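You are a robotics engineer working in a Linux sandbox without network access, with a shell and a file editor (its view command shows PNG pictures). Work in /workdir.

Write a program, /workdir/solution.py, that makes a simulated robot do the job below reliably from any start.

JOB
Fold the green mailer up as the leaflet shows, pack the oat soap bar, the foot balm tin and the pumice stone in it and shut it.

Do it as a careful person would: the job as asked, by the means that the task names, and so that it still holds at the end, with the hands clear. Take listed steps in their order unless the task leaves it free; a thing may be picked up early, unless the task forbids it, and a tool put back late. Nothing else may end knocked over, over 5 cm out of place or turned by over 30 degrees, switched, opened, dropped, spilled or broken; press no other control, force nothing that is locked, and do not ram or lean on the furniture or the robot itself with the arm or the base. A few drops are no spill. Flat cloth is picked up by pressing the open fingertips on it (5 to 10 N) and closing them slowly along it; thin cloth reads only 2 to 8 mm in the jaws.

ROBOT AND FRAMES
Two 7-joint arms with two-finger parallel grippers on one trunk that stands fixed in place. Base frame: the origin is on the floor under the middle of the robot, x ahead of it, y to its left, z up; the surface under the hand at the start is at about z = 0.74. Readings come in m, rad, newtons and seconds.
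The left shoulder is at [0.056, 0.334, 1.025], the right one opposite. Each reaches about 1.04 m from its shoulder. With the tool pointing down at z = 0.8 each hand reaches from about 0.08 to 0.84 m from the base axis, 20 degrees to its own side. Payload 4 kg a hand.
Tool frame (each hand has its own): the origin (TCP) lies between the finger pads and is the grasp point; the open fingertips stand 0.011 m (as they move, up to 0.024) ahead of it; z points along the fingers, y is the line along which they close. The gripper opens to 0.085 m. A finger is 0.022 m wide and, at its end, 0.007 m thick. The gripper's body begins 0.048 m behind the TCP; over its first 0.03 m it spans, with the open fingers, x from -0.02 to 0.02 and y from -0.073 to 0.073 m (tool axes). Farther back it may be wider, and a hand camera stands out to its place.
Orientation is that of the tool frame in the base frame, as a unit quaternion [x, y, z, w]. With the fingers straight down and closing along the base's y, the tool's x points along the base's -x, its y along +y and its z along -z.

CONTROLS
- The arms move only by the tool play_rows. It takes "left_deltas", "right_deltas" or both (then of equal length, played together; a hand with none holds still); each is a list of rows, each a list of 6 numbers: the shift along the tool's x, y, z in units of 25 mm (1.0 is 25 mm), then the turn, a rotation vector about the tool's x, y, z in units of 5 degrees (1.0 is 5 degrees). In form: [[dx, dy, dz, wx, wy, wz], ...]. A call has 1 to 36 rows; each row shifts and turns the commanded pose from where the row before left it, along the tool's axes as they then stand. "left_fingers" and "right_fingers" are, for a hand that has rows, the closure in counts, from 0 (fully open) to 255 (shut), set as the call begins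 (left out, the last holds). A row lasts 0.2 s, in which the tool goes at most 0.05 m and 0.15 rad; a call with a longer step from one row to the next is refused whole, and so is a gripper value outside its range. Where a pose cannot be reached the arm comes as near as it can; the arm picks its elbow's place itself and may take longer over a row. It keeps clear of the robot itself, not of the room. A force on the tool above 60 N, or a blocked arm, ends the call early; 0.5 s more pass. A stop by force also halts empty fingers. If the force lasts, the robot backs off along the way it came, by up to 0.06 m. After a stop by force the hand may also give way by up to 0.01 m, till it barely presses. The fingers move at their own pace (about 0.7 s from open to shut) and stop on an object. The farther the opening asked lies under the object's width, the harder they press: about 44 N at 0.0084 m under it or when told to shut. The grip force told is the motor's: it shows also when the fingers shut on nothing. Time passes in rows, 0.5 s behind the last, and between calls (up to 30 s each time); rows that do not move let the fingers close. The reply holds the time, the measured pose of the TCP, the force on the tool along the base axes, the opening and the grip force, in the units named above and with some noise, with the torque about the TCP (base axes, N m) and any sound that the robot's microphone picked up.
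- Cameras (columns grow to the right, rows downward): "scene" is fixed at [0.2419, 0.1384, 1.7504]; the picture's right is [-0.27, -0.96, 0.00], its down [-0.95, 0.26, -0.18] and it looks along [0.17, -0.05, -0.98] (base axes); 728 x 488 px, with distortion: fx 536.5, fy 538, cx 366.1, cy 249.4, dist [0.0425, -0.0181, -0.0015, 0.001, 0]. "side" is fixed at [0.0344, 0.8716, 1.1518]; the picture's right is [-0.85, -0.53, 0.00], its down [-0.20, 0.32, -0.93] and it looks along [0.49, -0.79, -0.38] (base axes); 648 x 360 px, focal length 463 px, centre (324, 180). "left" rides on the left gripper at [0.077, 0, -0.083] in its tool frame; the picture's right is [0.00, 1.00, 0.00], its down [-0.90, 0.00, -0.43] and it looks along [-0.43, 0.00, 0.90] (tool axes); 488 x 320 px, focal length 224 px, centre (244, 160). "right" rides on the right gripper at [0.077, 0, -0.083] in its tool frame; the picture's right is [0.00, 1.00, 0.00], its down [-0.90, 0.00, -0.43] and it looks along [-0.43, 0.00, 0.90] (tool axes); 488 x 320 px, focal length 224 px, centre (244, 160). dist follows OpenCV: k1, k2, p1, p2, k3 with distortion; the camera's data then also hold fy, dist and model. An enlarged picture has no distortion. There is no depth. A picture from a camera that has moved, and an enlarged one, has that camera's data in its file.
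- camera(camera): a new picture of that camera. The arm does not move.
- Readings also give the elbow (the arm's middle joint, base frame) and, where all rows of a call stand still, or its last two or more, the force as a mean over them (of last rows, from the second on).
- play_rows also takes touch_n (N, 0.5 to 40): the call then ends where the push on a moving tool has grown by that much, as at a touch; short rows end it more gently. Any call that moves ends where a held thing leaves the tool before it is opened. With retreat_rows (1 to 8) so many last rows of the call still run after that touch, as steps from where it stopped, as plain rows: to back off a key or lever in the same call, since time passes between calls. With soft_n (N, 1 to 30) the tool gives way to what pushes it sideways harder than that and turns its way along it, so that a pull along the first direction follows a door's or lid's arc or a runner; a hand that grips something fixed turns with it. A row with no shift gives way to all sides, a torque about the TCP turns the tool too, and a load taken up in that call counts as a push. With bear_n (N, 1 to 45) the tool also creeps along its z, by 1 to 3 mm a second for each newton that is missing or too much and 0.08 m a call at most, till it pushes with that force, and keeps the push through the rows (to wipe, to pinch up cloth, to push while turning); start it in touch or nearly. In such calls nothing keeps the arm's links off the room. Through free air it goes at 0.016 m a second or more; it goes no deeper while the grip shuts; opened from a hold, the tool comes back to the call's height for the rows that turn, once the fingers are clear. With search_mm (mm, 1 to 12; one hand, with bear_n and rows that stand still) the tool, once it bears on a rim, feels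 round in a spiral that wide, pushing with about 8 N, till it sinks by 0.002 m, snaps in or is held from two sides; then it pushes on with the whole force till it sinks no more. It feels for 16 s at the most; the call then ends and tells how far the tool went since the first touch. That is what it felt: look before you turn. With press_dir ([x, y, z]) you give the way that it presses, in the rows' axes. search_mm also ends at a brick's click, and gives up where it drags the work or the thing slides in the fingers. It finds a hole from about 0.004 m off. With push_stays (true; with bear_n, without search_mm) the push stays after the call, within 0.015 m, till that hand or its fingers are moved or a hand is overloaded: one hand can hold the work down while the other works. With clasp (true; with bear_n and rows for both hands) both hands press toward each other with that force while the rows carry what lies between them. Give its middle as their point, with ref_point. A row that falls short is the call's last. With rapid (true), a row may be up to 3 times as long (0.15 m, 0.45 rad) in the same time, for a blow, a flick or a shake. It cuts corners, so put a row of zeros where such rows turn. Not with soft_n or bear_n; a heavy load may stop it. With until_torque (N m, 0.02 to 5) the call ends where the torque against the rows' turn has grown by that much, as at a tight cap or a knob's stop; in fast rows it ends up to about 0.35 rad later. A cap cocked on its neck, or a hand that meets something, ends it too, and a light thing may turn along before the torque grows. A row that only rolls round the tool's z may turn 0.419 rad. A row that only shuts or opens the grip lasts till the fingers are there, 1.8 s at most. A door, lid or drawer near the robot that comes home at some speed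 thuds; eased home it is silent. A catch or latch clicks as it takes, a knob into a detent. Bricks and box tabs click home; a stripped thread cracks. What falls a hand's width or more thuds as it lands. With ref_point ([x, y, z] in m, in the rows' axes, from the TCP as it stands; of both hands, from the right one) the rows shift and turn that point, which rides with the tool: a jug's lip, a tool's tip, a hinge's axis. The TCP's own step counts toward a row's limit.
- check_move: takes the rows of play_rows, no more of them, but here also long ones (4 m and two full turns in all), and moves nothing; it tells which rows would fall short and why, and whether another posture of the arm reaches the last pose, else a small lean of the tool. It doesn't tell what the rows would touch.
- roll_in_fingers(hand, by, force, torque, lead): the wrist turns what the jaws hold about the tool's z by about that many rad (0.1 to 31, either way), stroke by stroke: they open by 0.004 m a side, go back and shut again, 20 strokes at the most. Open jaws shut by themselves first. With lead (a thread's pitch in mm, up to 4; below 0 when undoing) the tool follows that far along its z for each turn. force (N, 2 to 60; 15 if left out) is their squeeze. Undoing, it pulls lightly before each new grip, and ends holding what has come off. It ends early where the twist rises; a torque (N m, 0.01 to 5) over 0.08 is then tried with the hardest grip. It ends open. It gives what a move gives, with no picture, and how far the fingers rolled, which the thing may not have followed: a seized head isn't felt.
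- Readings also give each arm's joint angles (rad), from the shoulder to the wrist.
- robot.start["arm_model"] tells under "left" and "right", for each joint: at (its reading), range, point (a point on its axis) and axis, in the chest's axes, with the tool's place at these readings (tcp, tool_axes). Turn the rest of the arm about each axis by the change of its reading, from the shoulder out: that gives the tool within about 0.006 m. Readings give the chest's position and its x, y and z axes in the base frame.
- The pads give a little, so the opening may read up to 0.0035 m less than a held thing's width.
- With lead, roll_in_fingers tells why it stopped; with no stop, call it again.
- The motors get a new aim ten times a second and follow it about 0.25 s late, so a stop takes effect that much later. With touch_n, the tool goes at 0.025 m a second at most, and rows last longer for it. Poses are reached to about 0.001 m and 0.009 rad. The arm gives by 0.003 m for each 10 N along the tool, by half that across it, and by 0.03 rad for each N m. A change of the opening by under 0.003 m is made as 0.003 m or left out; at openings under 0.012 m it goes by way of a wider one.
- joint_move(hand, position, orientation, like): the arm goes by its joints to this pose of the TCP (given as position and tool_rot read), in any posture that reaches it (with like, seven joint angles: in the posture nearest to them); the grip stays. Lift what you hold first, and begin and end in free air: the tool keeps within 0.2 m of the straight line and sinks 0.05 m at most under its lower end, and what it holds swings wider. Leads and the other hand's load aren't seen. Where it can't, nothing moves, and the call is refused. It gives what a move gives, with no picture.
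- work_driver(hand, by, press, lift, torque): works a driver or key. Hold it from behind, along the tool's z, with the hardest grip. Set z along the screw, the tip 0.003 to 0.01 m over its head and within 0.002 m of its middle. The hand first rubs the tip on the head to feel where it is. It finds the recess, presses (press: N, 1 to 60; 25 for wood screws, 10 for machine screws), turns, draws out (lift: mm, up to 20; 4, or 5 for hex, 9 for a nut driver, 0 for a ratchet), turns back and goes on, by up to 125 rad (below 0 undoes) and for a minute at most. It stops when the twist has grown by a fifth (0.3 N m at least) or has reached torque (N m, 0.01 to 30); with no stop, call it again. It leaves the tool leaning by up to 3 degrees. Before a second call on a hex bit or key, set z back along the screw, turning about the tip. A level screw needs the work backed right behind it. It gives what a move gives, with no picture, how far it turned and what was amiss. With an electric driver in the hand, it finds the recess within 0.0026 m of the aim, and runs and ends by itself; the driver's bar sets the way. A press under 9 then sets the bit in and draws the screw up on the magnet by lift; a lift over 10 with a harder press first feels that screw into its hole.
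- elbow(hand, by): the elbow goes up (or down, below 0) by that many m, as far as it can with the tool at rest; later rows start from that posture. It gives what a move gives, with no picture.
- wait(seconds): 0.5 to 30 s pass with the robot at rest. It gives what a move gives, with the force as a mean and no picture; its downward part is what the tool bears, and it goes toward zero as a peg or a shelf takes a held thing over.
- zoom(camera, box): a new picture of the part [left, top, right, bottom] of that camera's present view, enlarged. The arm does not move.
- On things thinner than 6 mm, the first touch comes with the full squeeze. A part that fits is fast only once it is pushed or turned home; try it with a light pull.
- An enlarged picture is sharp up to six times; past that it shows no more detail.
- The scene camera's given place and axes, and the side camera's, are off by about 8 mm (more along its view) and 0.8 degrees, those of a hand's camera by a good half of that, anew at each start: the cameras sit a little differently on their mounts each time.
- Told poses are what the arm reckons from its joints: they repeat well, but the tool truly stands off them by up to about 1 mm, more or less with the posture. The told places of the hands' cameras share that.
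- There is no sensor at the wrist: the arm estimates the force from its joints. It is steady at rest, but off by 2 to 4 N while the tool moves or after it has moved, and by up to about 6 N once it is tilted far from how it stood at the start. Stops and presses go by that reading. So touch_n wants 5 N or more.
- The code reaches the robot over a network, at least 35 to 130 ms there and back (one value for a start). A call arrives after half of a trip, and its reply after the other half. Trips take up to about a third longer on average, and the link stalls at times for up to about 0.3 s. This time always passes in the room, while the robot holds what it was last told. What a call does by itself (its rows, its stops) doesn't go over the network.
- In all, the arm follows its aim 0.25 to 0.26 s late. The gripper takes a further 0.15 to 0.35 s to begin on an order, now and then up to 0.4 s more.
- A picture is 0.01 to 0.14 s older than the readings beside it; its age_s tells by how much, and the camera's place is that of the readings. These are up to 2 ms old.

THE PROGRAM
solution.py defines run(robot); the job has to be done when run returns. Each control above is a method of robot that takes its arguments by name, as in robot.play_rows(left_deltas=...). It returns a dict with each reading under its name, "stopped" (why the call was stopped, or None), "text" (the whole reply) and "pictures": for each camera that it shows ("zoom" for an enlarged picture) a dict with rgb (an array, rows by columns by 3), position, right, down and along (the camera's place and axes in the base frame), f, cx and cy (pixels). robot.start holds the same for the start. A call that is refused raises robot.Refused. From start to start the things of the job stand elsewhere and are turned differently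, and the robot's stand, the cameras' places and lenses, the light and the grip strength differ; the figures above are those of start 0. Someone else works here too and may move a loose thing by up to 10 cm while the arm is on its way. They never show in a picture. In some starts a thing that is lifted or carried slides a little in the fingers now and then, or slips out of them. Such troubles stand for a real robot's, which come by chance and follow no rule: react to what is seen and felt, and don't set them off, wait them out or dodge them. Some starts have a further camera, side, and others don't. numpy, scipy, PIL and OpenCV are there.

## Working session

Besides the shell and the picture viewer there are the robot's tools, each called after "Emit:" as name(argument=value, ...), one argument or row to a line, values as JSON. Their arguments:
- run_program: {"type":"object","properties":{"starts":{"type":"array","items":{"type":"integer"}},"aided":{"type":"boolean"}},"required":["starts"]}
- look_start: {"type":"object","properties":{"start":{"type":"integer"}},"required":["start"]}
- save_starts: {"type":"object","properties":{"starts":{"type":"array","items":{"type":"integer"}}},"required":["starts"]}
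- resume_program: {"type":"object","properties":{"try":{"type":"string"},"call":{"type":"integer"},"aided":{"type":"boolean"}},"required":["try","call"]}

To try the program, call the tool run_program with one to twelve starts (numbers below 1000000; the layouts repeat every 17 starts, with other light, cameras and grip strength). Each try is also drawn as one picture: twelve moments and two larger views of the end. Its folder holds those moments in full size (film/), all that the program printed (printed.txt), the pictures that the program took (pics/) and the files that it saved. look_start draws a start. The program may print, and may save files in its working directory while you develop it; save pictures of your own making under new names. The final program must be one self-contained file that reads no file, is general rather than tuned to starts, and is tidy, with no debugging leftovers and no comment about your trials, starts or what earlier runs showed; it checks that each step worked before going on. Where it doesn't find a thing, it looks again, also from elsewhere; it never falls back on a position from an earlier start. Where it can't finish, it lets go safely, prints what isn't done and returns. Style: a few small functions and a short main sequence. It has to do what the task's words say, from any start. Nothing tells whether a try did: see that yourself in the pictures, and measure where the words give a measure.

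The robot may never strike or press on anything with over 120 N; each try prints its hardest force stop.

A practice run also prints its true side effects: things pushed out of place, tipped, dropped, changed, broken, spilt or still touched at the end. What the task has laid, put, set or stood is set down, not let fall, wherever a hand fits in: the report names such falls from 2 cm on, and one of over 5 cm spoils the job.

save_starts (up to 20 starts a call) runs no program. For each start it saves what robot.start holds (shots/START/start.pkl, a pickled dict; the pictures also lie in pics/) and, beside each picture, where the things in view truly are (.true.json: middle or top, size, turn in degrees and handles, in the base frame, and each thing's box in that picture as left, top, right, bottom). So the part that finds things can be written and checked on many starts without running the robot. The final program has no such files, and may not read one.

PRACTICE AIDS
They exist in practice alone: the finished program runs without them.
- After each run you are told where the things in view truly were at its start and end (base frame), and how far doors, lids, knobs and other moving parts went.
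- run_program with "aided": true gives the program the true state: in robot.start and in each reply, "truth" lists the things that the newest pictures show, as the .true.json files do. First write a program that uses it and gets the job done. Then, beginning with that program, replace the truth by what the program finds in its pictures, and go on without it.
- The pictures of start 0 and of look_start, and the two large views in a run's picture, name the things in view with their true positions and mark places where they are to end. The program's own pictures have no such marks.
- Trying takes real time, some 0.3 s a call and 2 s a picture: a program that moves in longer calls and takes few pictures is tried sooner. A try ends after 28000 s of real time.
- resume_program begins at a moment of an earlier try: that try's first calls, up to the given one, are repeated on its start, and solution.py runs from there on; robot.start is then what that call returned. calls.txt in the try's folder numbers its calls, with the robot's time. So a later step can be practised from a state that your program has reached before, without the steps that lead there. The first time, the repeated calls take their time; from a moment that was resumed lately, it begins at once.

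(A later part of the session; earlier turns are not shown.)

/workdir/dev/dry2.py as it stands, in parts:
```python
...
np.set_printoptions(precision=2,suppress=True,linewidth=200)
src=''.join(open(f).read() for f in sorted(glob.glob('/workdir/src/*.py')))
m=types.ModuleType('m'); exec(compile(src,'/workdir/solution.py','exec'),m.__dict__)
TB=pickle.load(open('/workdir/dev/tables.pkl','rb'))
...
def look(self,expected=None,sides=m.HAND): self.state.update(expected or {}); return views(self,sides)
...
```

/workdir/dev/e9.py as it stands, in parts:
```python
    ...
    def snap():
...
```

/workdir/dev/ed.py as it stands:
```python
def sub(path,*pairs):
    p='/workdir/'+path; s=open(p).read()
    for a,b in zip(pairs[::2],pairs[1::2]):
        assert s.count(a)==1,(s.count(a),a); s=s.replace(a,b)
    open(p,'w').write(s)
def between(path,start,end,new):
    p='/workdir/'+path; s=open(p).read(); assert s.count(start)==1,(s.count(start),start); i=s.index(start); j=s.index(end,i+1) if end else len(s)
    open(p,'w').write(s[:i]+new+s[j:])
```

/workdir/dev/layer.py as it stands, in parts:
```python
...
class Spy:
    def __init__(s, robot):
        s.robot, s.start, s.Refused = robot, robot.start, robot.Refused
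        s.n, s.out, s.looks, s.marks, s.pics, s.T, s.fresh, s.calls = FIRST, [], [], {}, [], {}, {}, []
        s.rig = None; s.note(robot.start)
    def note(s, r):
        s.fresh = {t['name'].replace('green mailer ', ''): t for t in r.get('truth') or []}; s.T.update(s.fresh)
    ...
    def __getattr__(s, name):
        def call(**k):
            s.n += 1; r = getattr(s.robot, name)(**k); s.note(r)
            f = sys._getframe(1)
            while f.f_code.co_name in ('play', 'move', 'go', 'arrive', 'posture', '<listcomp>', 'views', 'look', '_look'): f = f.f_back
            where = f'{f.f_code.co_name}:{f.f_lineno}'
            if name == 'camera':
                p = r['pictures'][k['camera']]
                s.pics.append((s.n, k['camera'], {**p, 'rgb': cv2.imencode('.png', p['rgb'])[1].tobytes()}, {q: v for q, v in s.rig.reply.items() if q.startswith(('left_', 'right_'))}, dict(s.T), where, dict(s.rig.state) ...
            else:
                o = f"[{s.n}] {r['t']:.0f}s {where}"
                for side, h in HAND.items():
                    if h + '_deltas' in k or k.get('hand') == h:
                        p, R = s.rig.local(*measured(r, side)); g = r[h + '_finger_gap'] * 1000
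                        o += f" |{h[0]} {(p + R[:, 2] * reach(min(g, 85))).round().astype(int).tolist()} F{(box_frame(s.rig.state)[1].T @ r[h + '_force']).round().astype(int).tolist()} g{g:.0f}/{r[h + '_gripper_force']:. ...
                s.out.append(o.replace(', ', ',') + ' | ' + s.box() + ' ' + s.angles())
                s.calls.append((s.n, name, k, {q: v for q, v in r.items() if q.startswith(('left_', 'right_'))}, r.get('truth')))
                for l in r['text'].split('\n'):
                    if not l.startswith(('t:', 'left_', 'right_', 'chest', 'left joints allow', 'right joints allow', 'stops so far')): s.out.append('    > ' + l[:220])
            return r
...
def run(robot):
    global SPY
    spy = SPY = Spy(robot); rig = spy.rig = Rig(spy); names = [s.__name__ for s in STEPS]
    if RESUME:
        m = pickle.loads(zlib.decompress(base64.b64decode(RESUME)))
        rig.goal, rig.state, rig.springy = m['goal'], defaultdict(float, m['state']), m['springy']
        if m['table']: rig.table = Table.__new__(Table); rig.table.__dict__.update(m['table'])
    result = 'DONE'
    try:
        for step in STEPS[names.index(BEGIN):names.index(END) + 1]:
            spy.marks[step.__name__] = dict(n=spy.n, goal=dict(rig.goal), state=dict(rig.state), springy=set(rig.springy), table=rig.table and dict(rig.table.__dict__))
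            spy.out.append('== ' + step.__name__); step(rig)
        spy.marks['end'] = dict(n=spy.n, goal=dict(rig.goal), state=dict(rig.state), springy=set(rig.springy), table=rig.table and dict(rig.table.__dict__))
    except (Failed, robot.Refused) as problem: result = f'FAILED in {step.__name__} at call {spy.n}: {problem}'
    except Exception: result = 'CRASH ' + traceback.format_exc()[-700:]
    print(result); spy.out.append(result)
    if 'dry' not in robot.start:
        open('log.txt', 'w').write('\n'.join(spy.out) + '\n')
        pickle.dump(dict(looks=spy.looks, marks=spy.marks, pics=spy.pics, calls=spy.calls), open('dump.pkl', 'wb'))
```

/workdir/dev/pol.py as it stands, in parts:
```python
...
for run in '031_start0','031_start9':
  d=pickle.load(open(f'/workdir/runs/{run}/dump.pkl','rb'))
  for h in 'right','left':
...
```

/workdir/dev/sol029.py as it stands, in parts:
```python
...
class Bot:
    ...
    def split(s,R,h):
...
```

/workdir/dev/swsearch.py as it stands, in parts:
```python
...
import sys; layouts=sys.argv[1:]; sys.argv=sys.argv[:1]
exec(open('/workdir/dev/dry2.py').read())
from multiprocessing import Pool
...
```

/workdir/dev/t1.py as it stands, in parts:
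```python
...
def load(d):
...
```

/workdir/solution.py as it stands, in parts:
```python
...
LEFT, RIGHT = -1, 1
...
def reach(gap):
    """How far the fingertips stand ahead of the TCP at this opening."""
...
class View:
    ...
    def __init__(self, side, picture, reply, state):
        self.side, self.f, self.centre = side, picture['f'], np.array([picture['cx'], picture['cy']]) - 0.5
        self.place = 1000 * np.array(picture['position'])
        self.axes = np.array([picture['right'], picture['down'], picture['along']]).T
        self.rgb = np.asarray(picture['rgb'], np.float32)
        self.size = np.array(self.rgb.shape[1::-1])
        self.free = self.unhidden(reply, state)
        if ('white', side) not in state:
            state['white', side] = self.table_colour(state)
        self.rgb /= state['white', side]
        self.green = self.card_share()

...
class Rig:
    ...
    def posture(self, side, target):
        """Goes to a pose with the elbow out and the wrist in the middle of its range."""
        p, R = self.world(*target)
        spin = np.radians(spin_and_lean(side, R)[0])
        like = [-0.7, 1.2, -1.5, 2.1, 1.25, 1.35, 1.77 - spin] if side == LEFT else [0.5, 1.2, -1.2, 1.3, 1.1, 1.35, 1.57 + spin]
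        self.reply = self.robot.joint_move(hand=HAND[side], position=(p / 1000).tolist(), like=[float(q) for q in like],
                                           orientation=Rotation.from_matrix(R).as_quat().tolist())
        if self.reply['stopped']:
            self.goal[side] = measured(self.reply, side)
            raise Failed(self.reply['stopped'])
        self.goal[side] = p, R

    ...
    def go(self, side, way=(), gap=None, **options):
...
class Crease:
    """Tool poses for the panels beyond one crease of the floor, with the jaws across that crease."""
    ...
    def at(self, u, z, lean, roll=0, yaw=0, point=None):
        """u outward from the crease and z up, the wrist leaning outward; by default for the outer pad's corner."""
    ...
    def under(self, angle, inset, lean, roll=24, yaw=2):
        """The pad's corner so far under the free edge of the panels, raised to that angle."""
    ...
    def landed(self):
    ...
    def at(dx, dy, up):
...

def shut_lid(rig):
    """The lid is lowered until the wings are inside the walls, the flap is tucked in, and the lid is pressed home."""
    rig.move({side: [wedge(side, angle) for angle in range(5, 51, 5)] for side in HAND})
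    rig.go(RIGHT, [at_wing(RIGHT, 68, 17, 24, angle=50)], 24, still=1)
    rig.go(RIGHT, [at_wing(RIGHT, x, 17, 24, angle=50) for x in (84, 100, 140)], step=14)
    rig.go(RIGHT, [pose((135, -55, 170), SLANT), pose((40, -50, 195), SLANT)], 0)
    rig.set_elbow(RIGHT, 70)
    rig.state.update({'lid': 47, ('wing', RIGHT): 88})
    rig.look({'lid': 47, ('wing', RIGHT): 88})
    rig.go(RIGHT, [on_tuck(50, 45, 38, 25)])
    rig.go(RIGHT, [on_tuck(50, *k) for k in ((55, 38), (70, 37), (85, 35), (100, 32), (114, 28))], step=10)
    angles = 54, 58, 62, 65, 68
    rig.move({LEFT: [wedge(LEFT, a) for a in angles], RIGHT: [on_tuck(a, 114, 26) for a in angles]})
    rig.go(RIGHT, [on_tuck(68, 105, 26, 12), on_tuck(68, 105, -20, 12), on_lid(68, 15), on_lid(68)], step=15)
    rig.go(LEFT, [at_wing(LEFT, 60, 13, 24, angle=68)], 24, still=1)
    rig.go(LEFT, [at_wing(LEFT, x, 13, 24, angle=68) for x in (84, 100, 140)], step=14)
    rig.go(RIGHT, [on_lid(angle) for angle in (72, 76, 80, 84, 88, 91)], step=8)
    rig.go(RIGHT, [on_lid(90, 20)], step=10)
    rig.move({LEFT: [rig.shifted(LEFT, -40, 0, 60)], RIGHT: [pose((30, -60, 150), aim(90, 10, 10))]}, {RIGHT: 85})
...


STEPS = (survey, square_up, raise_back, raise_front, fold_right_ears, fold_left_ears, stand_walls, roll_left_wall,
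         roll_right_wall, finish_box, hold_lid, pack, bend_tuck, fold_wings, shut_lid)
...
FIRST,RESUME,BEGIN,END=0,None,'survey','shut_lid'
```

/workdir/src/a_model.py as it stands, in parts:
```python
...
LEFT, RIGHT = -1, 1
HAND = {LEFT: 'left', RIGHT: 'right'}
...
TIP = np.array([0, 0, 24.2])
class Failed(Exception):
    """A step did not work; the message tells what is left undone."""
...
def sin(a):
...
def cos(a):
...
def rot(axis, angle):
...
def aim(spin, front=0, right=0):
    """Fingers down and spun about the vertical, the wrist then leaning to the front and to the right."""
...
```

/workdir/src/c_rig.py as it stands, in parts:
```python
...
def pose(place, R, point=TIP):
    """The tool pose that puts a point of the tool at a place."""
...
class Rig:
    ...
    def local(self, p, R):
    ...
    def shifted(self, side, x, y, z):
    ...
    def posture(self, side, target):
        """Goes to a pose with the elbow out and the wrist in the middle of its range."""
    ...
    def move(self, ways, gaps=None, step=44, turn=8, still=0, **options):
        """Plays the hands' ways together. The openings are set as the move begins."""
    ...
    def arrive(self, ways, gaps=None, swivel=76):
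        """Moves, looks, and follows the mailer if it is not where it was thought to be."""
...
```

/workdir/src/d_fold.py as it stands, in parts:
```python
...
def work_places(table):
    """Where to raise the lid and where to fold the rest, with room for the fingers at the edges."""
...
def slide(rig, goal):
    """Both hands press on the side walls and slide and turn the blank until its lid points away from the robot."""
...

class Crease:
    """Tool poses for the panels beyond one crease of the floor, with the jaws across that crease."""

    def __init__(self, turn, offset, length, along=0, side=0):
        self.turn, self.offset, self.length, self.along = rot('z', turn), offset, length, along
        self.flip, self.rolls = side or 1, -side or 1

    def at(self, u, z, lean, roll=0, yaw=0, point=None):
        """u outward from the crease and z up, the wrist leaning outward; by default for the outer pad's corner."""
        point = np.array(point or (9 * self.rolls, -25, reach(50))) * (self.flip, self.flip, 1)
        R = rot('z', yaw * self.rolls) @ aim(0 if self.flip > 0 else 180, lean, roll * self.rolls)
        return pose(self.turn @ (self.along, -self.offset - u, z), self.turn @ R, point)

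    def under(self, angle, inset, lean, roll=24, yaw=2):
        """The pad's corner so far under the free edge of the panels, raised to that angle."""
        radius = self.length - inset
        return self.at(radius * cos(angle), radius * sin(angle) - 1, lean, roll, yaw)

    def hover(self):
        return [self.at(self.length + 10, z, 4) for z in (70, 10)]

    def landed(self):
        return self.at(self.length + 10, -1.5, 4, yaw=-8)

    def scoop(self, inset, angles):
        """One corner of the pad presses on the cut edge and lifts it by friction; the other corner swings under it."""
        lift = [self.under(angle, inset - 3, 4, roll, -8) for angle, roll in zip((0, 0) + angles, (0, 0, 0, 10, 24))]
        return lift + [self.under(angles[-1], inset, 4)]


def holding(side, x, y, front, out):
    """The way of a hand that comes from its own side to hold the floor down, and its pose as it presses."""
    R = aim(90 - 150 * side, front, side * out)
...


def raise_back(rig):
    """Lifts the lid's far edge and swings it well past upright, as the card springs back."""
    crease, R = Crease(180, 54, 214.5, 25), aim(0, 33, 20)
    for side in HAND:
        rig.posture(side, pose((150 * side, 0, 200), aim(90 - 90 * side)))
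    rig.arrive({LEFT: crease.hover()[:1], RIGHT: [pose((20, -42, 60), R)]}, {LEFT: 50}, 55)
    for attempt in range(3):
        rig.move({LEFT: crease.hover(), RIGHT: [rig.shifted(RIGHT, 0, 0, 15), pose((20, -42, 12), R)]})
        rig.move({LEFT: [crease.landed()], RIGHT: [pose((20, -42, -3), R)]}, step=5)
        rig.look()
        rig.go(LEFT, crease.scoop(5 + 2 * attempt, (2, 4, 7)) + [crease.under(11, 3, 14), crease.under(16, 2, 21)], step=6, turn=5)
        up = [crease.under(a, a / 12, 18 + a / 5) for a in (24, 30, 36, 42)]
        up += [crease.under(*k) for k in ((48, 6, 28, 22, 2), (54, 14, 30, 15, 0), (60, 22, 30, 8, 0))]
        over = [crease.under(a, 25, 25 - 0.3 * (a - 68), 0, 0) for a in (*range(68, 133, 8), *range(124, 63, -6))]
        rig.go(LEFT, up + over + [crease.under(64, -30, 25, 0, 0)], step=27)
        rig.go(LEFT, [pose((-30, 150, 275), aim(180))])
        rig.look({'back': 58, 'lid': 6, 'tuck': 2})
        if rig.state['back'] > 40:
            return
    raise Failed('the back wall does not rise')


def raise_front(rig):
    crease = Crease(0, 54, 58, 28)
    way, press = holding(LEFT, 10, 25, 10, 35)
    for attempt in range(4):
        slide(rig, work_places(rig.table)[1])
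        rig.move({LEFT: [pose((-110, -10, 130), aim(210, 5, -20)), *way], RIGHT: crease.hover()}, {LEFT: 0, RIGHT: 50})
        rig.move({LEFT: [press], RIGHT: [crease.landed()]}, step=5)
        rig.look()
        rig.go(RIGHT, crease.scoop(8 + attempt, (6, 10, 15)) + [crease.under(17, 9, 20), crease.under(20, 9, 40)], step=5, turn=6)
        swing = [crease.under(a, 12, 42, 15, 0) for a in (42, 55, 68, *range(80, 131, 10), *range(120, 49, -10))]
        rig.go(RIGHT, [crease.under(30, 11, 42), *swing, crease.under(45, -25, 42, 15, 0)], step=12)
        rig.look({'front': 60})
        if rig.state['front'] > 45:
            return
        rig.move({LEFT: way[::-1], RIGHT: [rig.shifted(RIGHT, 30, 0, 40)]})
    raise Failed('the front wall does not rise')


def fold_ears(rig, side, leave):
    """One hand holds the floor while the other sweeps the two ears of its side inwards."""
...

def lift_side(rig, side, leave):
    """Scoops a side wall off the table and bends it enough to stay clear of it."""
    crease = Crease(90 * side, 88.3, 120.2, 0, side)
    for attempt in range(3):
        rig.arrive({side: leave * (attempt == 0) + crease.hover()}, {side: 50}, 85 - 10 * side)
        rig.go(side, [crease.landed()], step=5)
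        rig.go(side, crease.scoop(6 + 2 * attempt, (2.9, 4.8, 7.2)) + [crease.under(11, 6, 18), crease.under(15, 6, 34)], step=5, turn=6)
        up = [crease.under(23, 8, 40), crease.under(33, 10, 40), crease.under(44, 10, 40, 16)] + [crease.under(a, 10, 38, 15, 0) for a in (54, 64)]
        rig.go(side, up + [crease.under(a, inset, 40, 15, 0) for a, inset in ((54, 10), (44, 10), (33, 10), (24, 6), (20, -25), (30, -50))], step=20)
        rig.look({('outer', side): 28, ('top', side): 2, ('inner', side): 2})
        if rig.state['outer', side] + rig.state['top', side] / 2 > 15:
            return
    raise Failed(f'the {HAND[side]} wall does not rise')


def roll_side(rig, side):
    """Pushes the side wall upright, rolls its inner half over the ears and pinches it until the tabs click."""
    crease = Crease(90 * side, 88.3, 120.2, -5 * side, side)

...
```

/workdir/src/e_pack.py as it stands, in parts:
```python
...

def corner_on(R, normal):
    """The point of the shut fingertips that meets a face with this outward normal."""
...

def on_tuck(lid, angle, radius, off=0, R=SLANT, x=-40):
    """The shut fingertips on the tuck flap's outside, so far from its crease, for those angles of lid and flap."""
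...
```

```bash
cd /workdir && cat > dev/mk.py <<'EOF'
"""mk.py final | dev [END] | resume RUNDIR BEGIN [END] | exp RUNDIR CALL FILE [BEGIN END]"""
import sys,glob,pickle,base64,zlib,numpy as np
from scipy.spatial.transform import Rotation as Rot
src=''.join(open(f).read() for f in sorted(glob.glob('/workdir/src/*.py'))); a=sys.argv[1:]
if a[0]!='final':
    first,res,begin,end,extra=0,None,'survey','shut_lid',''
    if a[0]=='dev' and len(a)>1: end=a[1]
    if a[0] in('resume','exp'):
        d=glob.glob(f'/workdir/runs/{a[1]}*')[0]; D=pickle.load(open(d+'/dump.pkl','rb')); M=D['marks']
        if a[0]=='resume': begin=a[2]; m=M.get(begin) or M['end']; end=a[3] if len(a)>3 else end
        else:
            n=int(a[2]); m=dict(max((m for m in M.values() if m['n']<=n),key=lambda m:m['n']))
            if 'snaps' in D: m.update(D['snaps'][n])
            else:
                G=m['goal']=dict(m['goal'])
                for c,name,k,r,_ in D['calls']:
                    for s,h in (-1,'left'),(1,'right'):
                        if m['n']<c<=n:
                            if name=='joint_move' and k['hand']==h: G[s]=(np.array(k['position'])*1000,Rot.from_quat(k['orientation']).as_matrix())
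                            for x in k.get(h+'_deltas',[]): x=np.array(x); p,R=G[s]; G[s]=(p+R@x[:3]*25,R@Rot.from_rotvec(np.radians(x[3:]*5)).as_matrix())
                for l in D['looks']:
                    if m['n']<l[0]<=n: m['state']=l[4]; m['springy']=l[1][1]|set(l[2] or ())
            m['n']=n; extra='\n'+open(a[3]).read(); begin='experiment'
            extra+=f'\nSTEPS=(experiment,)+STEPS[[s.__name__ for s in STEPS].index({a[4] if len(a)>4 else "survey"!r}):]\n'; end=a[5] if len(a)>5 else 'experiment'
        first=m['n']; res=base64.b64encode(zlib.compress(pickle.dumps(m))).decode(); print(d.split('/')[-1],'call',first)
    src+=open('/workdir/dev/layer.py').read()+extra+f'\nFIRST,RESUME,BEGIN,END={first},{res!r},{begin!r},{end!r}\n'
open('/workdir/solution.py','w').write(src); compile(src,'solution.py','exec')
EOF
cat > /tmp/e.py <<'EOF'
import sys; sys.path.insert(0,'/workdir/dev')
from ed import *
sub('dev/layer.py',"            s.n += 1; r =","            s.snap(); s.n += 1; r =","    def note(s, r):","    def snap(s): s.snaps[s.n] = dict(goal=dict(s.rig.goal), state=dict(s.rig.state), springy=set(s.rig.springy))\n    def note(s, r):",
"s.rig = None;","s.snaps = {}; s.rig = None;","        open('log.txt'","        spy.snap(); open('log.txt'","calls=spy.calls)","calls=spy.calls, snaps=spy.snaps)",
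"{(p + R[:, 2] * reach(min(g, 85))).round().astype(int).tolist()}","{(p + R[:, 2] * reach(min(g, 85))).round().astype(int).tolist()}",
"where = f'{f.f_code.co_name}:{f.f_lineno}'","where = f'{f.f_code.co_name}:{f.f_lineno}'",
"'views', 'look', '_look')","'views', 'look', '_look', 'set_elbow')","o = f\"[{s.n}] {r['t']:.0f}s {where}\"","o = f\"[{s.n}] {r['t']:.0f}s {where}\" + ' ELBOW' * (name == 'elbow')")
EOF
python3 /tmp/e.py
cat > dev/x.py <<'EOF'
def experiment(rig):
    c = Crease(0, 54, 58, 28)
    for yaw, inset in (-8, 5), (-2, 12):
        rig.go(RIGHT, [c.under(0, inset, 4, 0, yaw)], step=5, still=2)
        for a, roll in (1.5, 0), (3, 0), (4.5, 0), (6, 0), (8, 5), (10, 10), (15, 24):
            rig.go(RIGHT, [c.under(a, inset, 4, roll, yaw)], step=5, still=2)
        rig.go(RIGHT, [c.at(70, 20, 4), c.at(70, 8, 4), c.landed()], step=8)
EOF
python3 dev/mk.py exp 032_start12 73 dev/x.py
cat > dev/lg.sh <<'EOF'
#!/bin/bash
# lg.sh [run] [from-pattern] [lines]: log of a run (default: the last)
d=$(ls -d /workdir/runs/${1:-*}* | tail -1); sed -n "/${2:-.}/,\$p" $d/log.txt | grep -v ELBOW | sed -E 's/ [a-z_]+:([0-9]+) / :\1 /; s/^\[([0-9]+)\] [0-9]+s/\1/; s/ \| box/ |/' | cut -c1-${W:-190} | head -${3:-200}
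EOF
chmod +x dev/lg.sh
```

```text
032_start12 call 73
```

Emit:
resume_program(
  try="032_start12",
  call=73,
  aided=true,
)

```text
start 12: the program ran to its end; ended at 119 s after 18 calls; force stops 0; side effects: gift mailer is still touched; picture: runs/033_start12/film.png
truly, at the start (base frame, m): green mailer middle [0.434, 0.226, 0.741], turned -168.0 degrees; oat soap bar middle [0.384, -0.143, 0.755], turned -115.0 degrees; green mailer inside top [0.435, 0.223, 0.743], turned -168.0 degrees; foot balm tin middle [0.455, -0.176, 0.754], turned -115.0 degrees; pumice stone middle [0.526, -0.209, 0.755], turned -115.0 degrees; green mailer left outer wall middle [0.549, 0.251, 0.741], turned to -0.0 degrees (shut 90.0, open 0.0); green mailer left front ear middle [0.523, 0.329, 0.741], turned to -0.0 degrees (shut 90.0, open 0.0); green mailer front wall middle [0.417, 0.307, 0.741], turned to 0.0 degrees (shut 90.0, open 0.0); green mailer left wall top middle [0.581, 0.258, 0.741], turned to 0.0 degrees (shut 90.0, open 0.0); green mailer left back ear middle [0.558, 0.17, 0.741], turned to 0.0 degrees (shut 90.0, open 0.0); green mailer back wall middle [0.452, 0.145, 0.741], turned to -0.0 degrees (shut 90.0, open 0.0); green mailer left inner wall middle [0.612, 0.265, 0.741], turned to 0.0 degrees (shut 90.0, open 0.0); gift tray middle [0.455, -0.176, 0.746], turned -115.0 degrees; green mailer right outer wall middle [0.319, 0.202, 0.741], turned to -0.0 degrees (shut 90.0, open 0.0); green mailer left lid wing middle [0.565, 0.086, 0.741], turned to 0.0 degrees (shut 90.0, open 0.0); green mailer lid middle [0.469, 0.066, 0.741], turned to -0.0 degrees (shut 90.0, open 0.0)
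truly, at the end (base frame, m): green mailer middle [0.447, 0.217, 0.741], turned -88.0 degrees; oat soap bar middle [0.384, -0.143, 0.755], turned -115.0 degrees; green mailer inside top [0.451, 0.217, 0.743], turned -88.0 degrees; foot balm tin middle [0.455, -0.176, 0.754], turned -115.0 degrees; pumice stone middle [0.526, -0.209, 0.755], turned -115.0 degrees; green mailer front wall middle [0.365, 0.213, 0.742], turned to 1.0 degrees (shut 90.0, open 0.0); green mailer back wall middle [0.519, 0.219, 0.764], turned to 51.8 degrees (shut 90.0, open 0.0); green mailer right front ear middle [0.37, 0.105, 0.742], turned to 0.0 degrees (shut 90.0, open 0.0); green mailer left back ear middle [0.514, 0.328, 0.763], turned to 0.0 degrees (shut 90.0, open 0.0); green mailer left outer wall middle [0.443, 0.334, 0.742], turned to 0.1 degrees (shut 90.0, open 0.0); green mailer lid middle [0.568, 0.221, 0.829], turned to 1.6 degrees (shut 90.0, open 0.0); green mailer right back ear middle [0.522, 0.111, 0.763], turned to 0.0 degrees (shut 90.0, open 0.0); green mailer right outer wall middle [0.452, 0.099, 0.742], turned to 0.0 degrees (shut 90.0, open 0.0); green mailer left front ear middle [0.362, 0.322, 0.742], turned to 0.0 degrees (shut 90.0, open 0.0); green mailer left wall top middle [0.442, 0.366, 0.742], turned to 0.2 degrees (shut 90.0, open 0.0); green mailer left lid wing middle [0.565, 0.319, 0.83], turned to 0.0 degrees (shut 90.0, open 0.0)
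truly, parts that move: green mailer left outer wall turns from 90 (shut) to 0 (open) degrees: -0 at the start, -0 to 0.4 on the way, 0.1 at the end; green mailer left front ear turns from 90 (shut) to 0 (open) degrees: -0 at the start, -0 to -0 on the way, 0 at the end; green mailer front wall turns from 90 (shut) to 0 (open) degrees: 0 at the start, 0 to 4.8 on the way, 1 at the end; green mailer left wall top turns from 90 (shut) to 0 (open) degrees: 0 at the start, 0 to 0.2 on the way, 0.2 at the end; green mailer left back ear turns from 90 (shut) to 0 (open) degrees: 0 at the start, 0 to 0 on the way, 0 at the end; green mailer back wall turns from 90 (shut) to 0 (open) degrees: -0 at the start, -0 to 78.3 on the way, 51.8 at the end; green mailer left inner wall turns from 90 (shut) to 0 (open) degrees: 0 at the start, 0 to 0 on the way, 0 at the end; green mailer right outer wall turns from 90 (shut) to 0 (open) degrees: -0 at the start, -0 to 0.4 on the way, 0 at the end
DONE
```

```bash
cd /workdir && dev/lg.sh
```

```text
== experiment
74 :1207 |r [40,-87,2] F[-2,-5,2] g52/3 | 441,217,-90 back=52 front=1 lid=2
75 :1209 |r [40,-87,2] F[-2,-4,1] g51/2 | 441,217,-90 back=52 front=1 lid=2
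76 :1209 |r [41,-87,3] F[-1,-3,-1] g51/2 | 441,217,-90 back=52 front=2 lid=2
77 :1209 |r [41,-86,4] F[-2,-4,-1] g51/2 | 441,217,-89 back=52 front=3 lid=2
78 :1209 |r [41,-86,5] F[-2,-4,-1] g51/1 | 442,217,-89 back=52 front=4 lid=2
79 :1209 |r [41,-83,7] F[-1,1,1] g50/0 | 442,217,-89 back=52 lid=2
80 :1209 |r [40,-83,9] F[-1,1,1] g50/0 | 442,217,-89 back=52 lid=2
81 :1209 |r [40,-81,11] F[-1,1,0] g50/0 | 442,217,-89 back=52 lid=2
82 :1210 |r [41,-99,2] F[0,0,5] g51/1 | 442,217,-89 back=52 lid=2
83 :1207 |r [38,-81,2] F[3,-7,1] g52/4 | 444,217,-89 back=52 lid=2
84 :1209 |r [38,-81,2] F[3,-7,0] g52/4 | 444,217,-89 back=52 lid=2
85 :1209 |r [38,-81,3] F[2,-8,1] g52/4 | 444,217,-89 back=52 lid=2
86 :1209 |r [38,-81,3] F[1,-8,0] g52/3 | 444,217,-89 back=52 lid=2
87 :1209 |r [38,-81,4] F[0,-7,0] g52/3 | 444,217,-89 back=52 front=2 lid=2
88 :1209 |r [38,-79,6] F[0,-6,0] g52/3 | 446,217,-89 back=52 front=4 lid=2
89 :1209 |r [38,-79,6] F[0,-4,0] g52/3 | 446,217,-88 back=52 front=4 lid=2
90 :1209 |r [38,-77,8] F[0,-4,-2] g51/2 | 447,217,-88 back=52 front=5 lid=2
91 :1210 |r [41,-99,2] F[0,0,4] g50/0 | 447,217,-88 back=52 front=1 lid=2
DONE
```

```bash
cd /workdir && cat > /tmp/e.py <<'EOF'
import sys; sys.path.insert(0,'/workdir/dev')
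from ed import *
between('src/d_fold.py','class Crease','def holding','''class Crease:
    """Poses of a hand that lifts the panels beyond one crease of the floor with its outer finger."""

    def __init__(self, turn, offset, length, along, gap, side=0):
        self.turn, self.offset, self.length, self.along, self.gap = rot('z', turn), offset, length, along, gap
        self.flip, self.rolls = side or 1, -side or 1

    def at(self, u, z, lean, roll=0, yaw=0, point=None):
        """u outward from the crease and z up, the wrist leaning outward; by default for the outer pad's corner."""
        point = np.array(point or (9 * self.rolls, -self.gap / 2, reach(self.gap))) * (self.flip, self.flip, 1)
        R = rot('z', yaw * self.rolls) @ aim(0 if self.flip > 0 else 180, lean, roll * self.rolls)
        return pose(self.turn @ (self.along, -self.offset - u, z), self.turn @ R, point)

    def under(self, angle, inset=12, lean=42, roll=15, yaw=0):
        """The pad's corner so far under the free edge of the panels, raised to that angle."""
        radius = self.length - inset
        return self.at(radius * cos(angle), radius * sin(angle) - 1, lean, roll, yaw)

    def beside(self, z):
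        return self.at(self.length + 14, z, 42, 15)

    def prop(self):
        return self.at(self.length - 17, 9, 42, 15)


def corner_on(R, normal):
    """The point of the shut fingertips that meets a face with this outward normal."""
    x, y, _ = np.clip(-4 * R.T @ normal, -1, 1)
    return TIP + (11 * x, 7 * y, 0)


''')
between('src/e_pack.py','def corner_on','def on_tuck','')
between('src/d_fold.py','def raise_back','def fold_ears','''def raise_back(rig):
    """A pad lifts the lid's far edge by friction, rolls its corner under it and swings it well past upright."""
    crease, R = Crease(180, 54, 214.5, 25, 50), aim(0, 33, 20)
    beside = lambda z: crease.at(224.5, z, 4, 0, -5)
    for side in HAND:
        rig.posture(side, pose((150 * side, 0, 200), aim(90 - 90 * side)))
    for inset in 4, 6, 8, 5:
        rig.arrive({LEFT: [beside(70)], RIGHT: [rig.shifted(RIGHT, 0, 0, 15), pose((20, -42, 60), R)]}, {LEFT: 50}, 55)
        rig.move({LEFT: [beside(10)], RIGHT: [pose((20, -42, 12), R)]})
        rig.move({LEFT: [beside(-1.5)], RIGHT: [pose((20, -42, -3), R)]}, step=5)
        rig.look()
        scoop = [crease.under(a, inset, 4, roll, -5) for a, roll in ((0, 0), (0, 0), (2, 0), (4, 10), (7, 24))]
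        rig.go(LEFT, scoop + [crease.under(11, 3, 14, 24, 2), crease.under(16, 2, 21, 24, 2)], step=6, turn=5)
        up = [crease.under(a, a / 12, 18 + a / 5, 24, 2) for a in (24, 30, 36, 42)]
        up += [crease.under(*k) for k in ((48, 6, 28, 22, 2), (54, 14, 30, 15), (60, 22, 30, 8))]
        over = [crease.under(a, 25, 25 - 0.3 * (a - 68), 0) for a in (*range(68, 133, 8), *range(124, 63, -6))]
        rig.go(LEFT, up + over + [crease.under(64, -30, 25, 0)], step=27)
        rig.go(LEFT, [pose((-30, 150, 275), aim(180))])
        rig.look({'back': 55, 'lid': 6, 'tuck': 2})
        if rig.state['back'] > 40:
            return
    raise Failed('the back wall does not rise')


def raise_front(rig):
    """The left hand tips the blank back by its lid, so that the right can get a finger under the front wall."""
    def tipping(angle, R=aim(90, 12, -10)):
        back, lid = rot('x', rig.state['back'] - angle), rot('x', rig.state['back'] + rig.state['lid'] - angle)
        return pose((-20, 54.1, 1.5) + back @ (0, 58, 0) + lid @ (0, 82, 1.5), R, corner_on(R, lid[:, 2]))

    crease = Crease(0, 54, 58, 28, 66)
    way, press = holding(LEFT, -5, 15, 10, 35)
    for _ in range(3):
        slide(rig, work_places(rig.table)[1])
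        rig.arrive({LEFT: [pose((-60, 40, 150), aim(100, 10, -10)), tipping(-14)], RIGHT: [crease.beside(70)]}, {RIGHT: 66})
        rig.move({LEFT: [tipping(-3)], RIGHT: [crease.beside(9)]})
        rig.go(LEFT, [tipping(4), tipping(11)], step=6)
        rig.go(RIGHT, [crease.prop()], step=12)
        rig.go(LEFT, [tipping(4), tipping(-3)], step=6)
        rig.go(LEFT, [tipping(-14), pose((-50, 20, 110), aim(170, 10, -15)), way[0], pose((-5, 15, 20), press[1])])
        rig.go(LEFT, [press], step=5)
        rig.go(RIGHT, [crease.under(a) for a in (30, 42, 55, 68, *range(80, 131, 10), *range(120, 49, -10))] + [crease.under(45, -25)], step=12)
        rig.look({'front': 60})
        if rig.state['front'] > 45:
            return
        rig.move({LEFT: way[::-1], RIGHT: [rig.shifted(RIGHT, 30, 0, 40)]})
    raise Failed('the front wall does not rise')


''')
between('src/d_fold.py','def lift_side','def roll_side','''def lift_side(rig, side, leave):
    """The hand that holds the box tips it, so that the other can get under the side wall and bend it up."""
    crease, tip = Crease(90 * side, 88.3, 120.2, 0, 66, side), rot('y', -7 * side)
    for attempt in range(3):
        rig.arrive({side: leave * (attempt == 0) + [crease.beside(70)]}, {side: 66}, 85 - 10 * side)
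        p, R = level = rig.local(*rig.goal[-side])
        pivot = np.array([-90 * side, 0, 0])
        rig.move({side: [crease.beside(9)], -side: [(pivot + tip @ (p - pivot), tip @ R)]}, step=20, turn=2.5)
        rig.go(side, [crease.prop()], step=12)
        rig.go(-side, [level], turn=2.5)
        rig.go(side, [crease.under(a, 14) for a in (14, 24, 34, 44, 54, 64, 54, 44, 34, 24)] + [crease.under(20, -25), crease.under(30, -50)], step=20)
        rig.look({('outer', side): 28, ('top', side): 2, ('inner', side): 2})
        if rig.state['outer', side] + rig.state['top', side] / 2 > 15:
            return
    raise Failed(f'the {HAND[side]} wall does not rise')


''')
sub('src/d_fold.py','Crease(90 * side, 88.3, 120.2, -5 * side, side)','Crease(90 * side, 88.3, 120.2, -5 * side, 0, side)')
EOF
python3 /tmp/e.py; python3 dev/dry2.py 1 2 3 | grep -v -e '->' ; python3 dev/mk.py resume 032_start12 raise_front finish_box
```

```text
layout 1 edge 224.0 tray [412. -32.] blank [368, 275, -120] work [409. 295. 477. 295.]
   t=372 calls=177 pics=80 elbows=18
   left {'raise_back': 'j6=2.04@21', 'roll_left_wall': 'sw=113@60 j7=3.02@66'}
   right {'fold_wings': 'sw=111@151', 'shut_lid': 'w0=-0.06@168'}
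layout 2 edge 224.0 tray [ 436. -132.] blank [328, 174, -98] work [404. 220. 447. 220.]
   t=372 calls=174 pics=78 elbows=21
   left {'raise_back': 'j6=2.02@18', 'roll_left_wall': 'sw=112@57'}
   right {'fold_wings': 'sw=111@158', 'shut_lid': 'w0=0.01@165'}
layout 3 edge 372.0 tray [ 612. -188.] blank [559, 157, -29] work [432. 215. 517. 215.]
   t=386 calls=180 pics=82 elbows=22
   left {'raise_back': 'j6=2.10@24'}
   right {'fold_wings': 'sw=110@164'}
032_start12 call 59
```

Emit:
resume_program(
  try="032_start12",
  call=59,
  aided=true,
)

```text
start 12: the program ran to its end; ended at 220 s after 98 calls; force stops 0; side effects: gift mailer right front ear is still touched; gift mailer right back ear is still touched; gift mailer left side is still touched; gift mailer left inner is still touched; picture: runs/034_start12/film.png
truly, at the start (base frame, m): green mailer middle [0.434, 0.226, 0.741], turned -168.0 degrees; oat soap bar middle [0.384, -0.143, 0.755], turned -115.0 degrees; green mailer inside top [0.435, 0.223, 0.743], turned -168.0 degrees; foot balm tin middle [0.455, -0.176, 0.754], turned -115.0 degrees; pumice stone middle [0.526, -0.209, 0.755], turned -115.0 degrees; green mailer left outer wall middle [0.549, 0.251, 0.741], turned to -0.0 degrees (shut 90.0, open 0.0); green mailer left front ear middle [0.523, 0.329, 0.741], turned to -0.0 degrees (shut 90.0, open 0.0); green mailer front wall middle [0.417, 0.307, 0.741], turned to 0.0 degrees (shut 90.0, open 0.0); green mailer left wall top middle [0.581, 0.258, 0.741], turned to 0.0 degrees (shut 90.0, open 0.0); green mailer left back ear middle [0.558, 0.17, 0.741], turned to 0.0 degrees (shut 90.0, open 0.0); green mailer back wall middle [0.452, 0.145, 0.741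], turned to -0.0 degrees (shut 90.0, open 0.0); green mailer left inner wall middle [0.612, 0.265, 0.741], turned to 0.0 degrees (shut 90.0, open 0.0); gift tray middle [0.455, -0.176, 0.746], turned -115.0 degrees; green mailer right outer wall middle [0.319, 0.202, 0.741], turned to -0.0 degrees (shut 90.0, open 0.0); green mailer left lid wing middle [0.565, 0.086, 0.741], turned to 0.0 degrees (shut 90.0, open 0.0); green mailer lid middle [0.469, 0.066, 0.741], turned to -0.0 degrees (shut 90.0, open 0.0)
truly, at the end (base frame, m): green mailer middle [0.441, 0.217, 0.742], turned -90.0 degrees; oat soap bar middle [0.384, -0.143, 0.755], turned -115.0 degrees; green mailer inside top [0.445, 0.217, 0.743], turned -90.0 degrees; foot balm tin middle [0.455, -0.176, 0.754], turned -115.0 degrees; pumice stone middle [0.526, -0.209, 0.755], turned -115.0 degrees; green mailer left inner wall middle [0.441, 0.299, 0.772], turned to 98.7 degrees (shut 90.0, open 0.0); green mailer left outer wall middle [0.441, 0.306, 0.771], turned to 89.9 degrees (shut 90.0, open 0.0); green mailer left wall top middle [0.441, 0.302, 0.8], turned to 81.7 degrees (shut 90.0, open 0.0); green mailer left front ear middle [0.41, 0.303, 0.769], turned to 89.5 degrees (shut 90.0, open 0.0); green mailer right front ear middle [0.41, 0.133, 0.769], turned to 90.0 degrees (shut 90.0, open 0.0); green mailer right back ear middle [0.472, 0.132, 0.771], turned to 90.1 degrees (shut 90.0, open 0.0); green mailer left back ear middle [0.473, 0.302, 0.771], turned to 89.5 degrees (shut 90.0, open 0.0); green mailer right outer wall middle [0.44, 0.1, 0.742], turned to 0.9 degrees (shut 90.0, open 0.0); green mailer right wall top middle [0.44, 0.068, 0.742], turned to 0.9 degrees (shut 90.0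, open 0.0); green mailer front wall middle [0.386, 0.218, 0.77], turned to 89.5 degrees (shut 90.0, open 0.0); green mailer left lid wing middle [0.501, 0.315, 0.852], turned to 0.0 degrees (shut 90.0, open 0.0)
truly, parts that move: green mailer left outer wall turns from 90 (shut) to 0 (open) degrees: -0 at the start, -0 to 90.4 on the way, 89.9 at the end; green mailer left front ear turns from 90 (shut) to 0 (open) degrees: -0 at the start, -0 to 160.9 on the way, 89.5 at the end; green mailer front wall turns from 90 (shut) to 0 (open) degrees: 0 at the start, 0 to 92.6 on the way, 89.5 at the end; green mailer left wall top turns from 90 (shut) to 0 (open) degrees: 0 at the start, 0 to 99 on the way, 81.7 at the end; green mailer left back ear turns from 90 (shut) to 0 (open) degrees: 0 at the start, 0 to 160.5 on the way, 89.5 at the end; green mailer back wall turns from 90 (shut) to 0 (open) degrees: -0 at the start, -0 to 87.6 on the way, 86.8 at the end; green mailer left inner wall turns from 90 (shut) to 0 (open) degrees: 0 at the start, 0 to 99.5 on the way, 98.7 at the end; green mailer right outer wall turns from 90 (shut) to 0 (open) degrees: -0 at the start, -0 to 6.1 on the way, 0.9 at the end
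FAILED in roll_left_wall at call 157: the tabs of the left wall do not click
```

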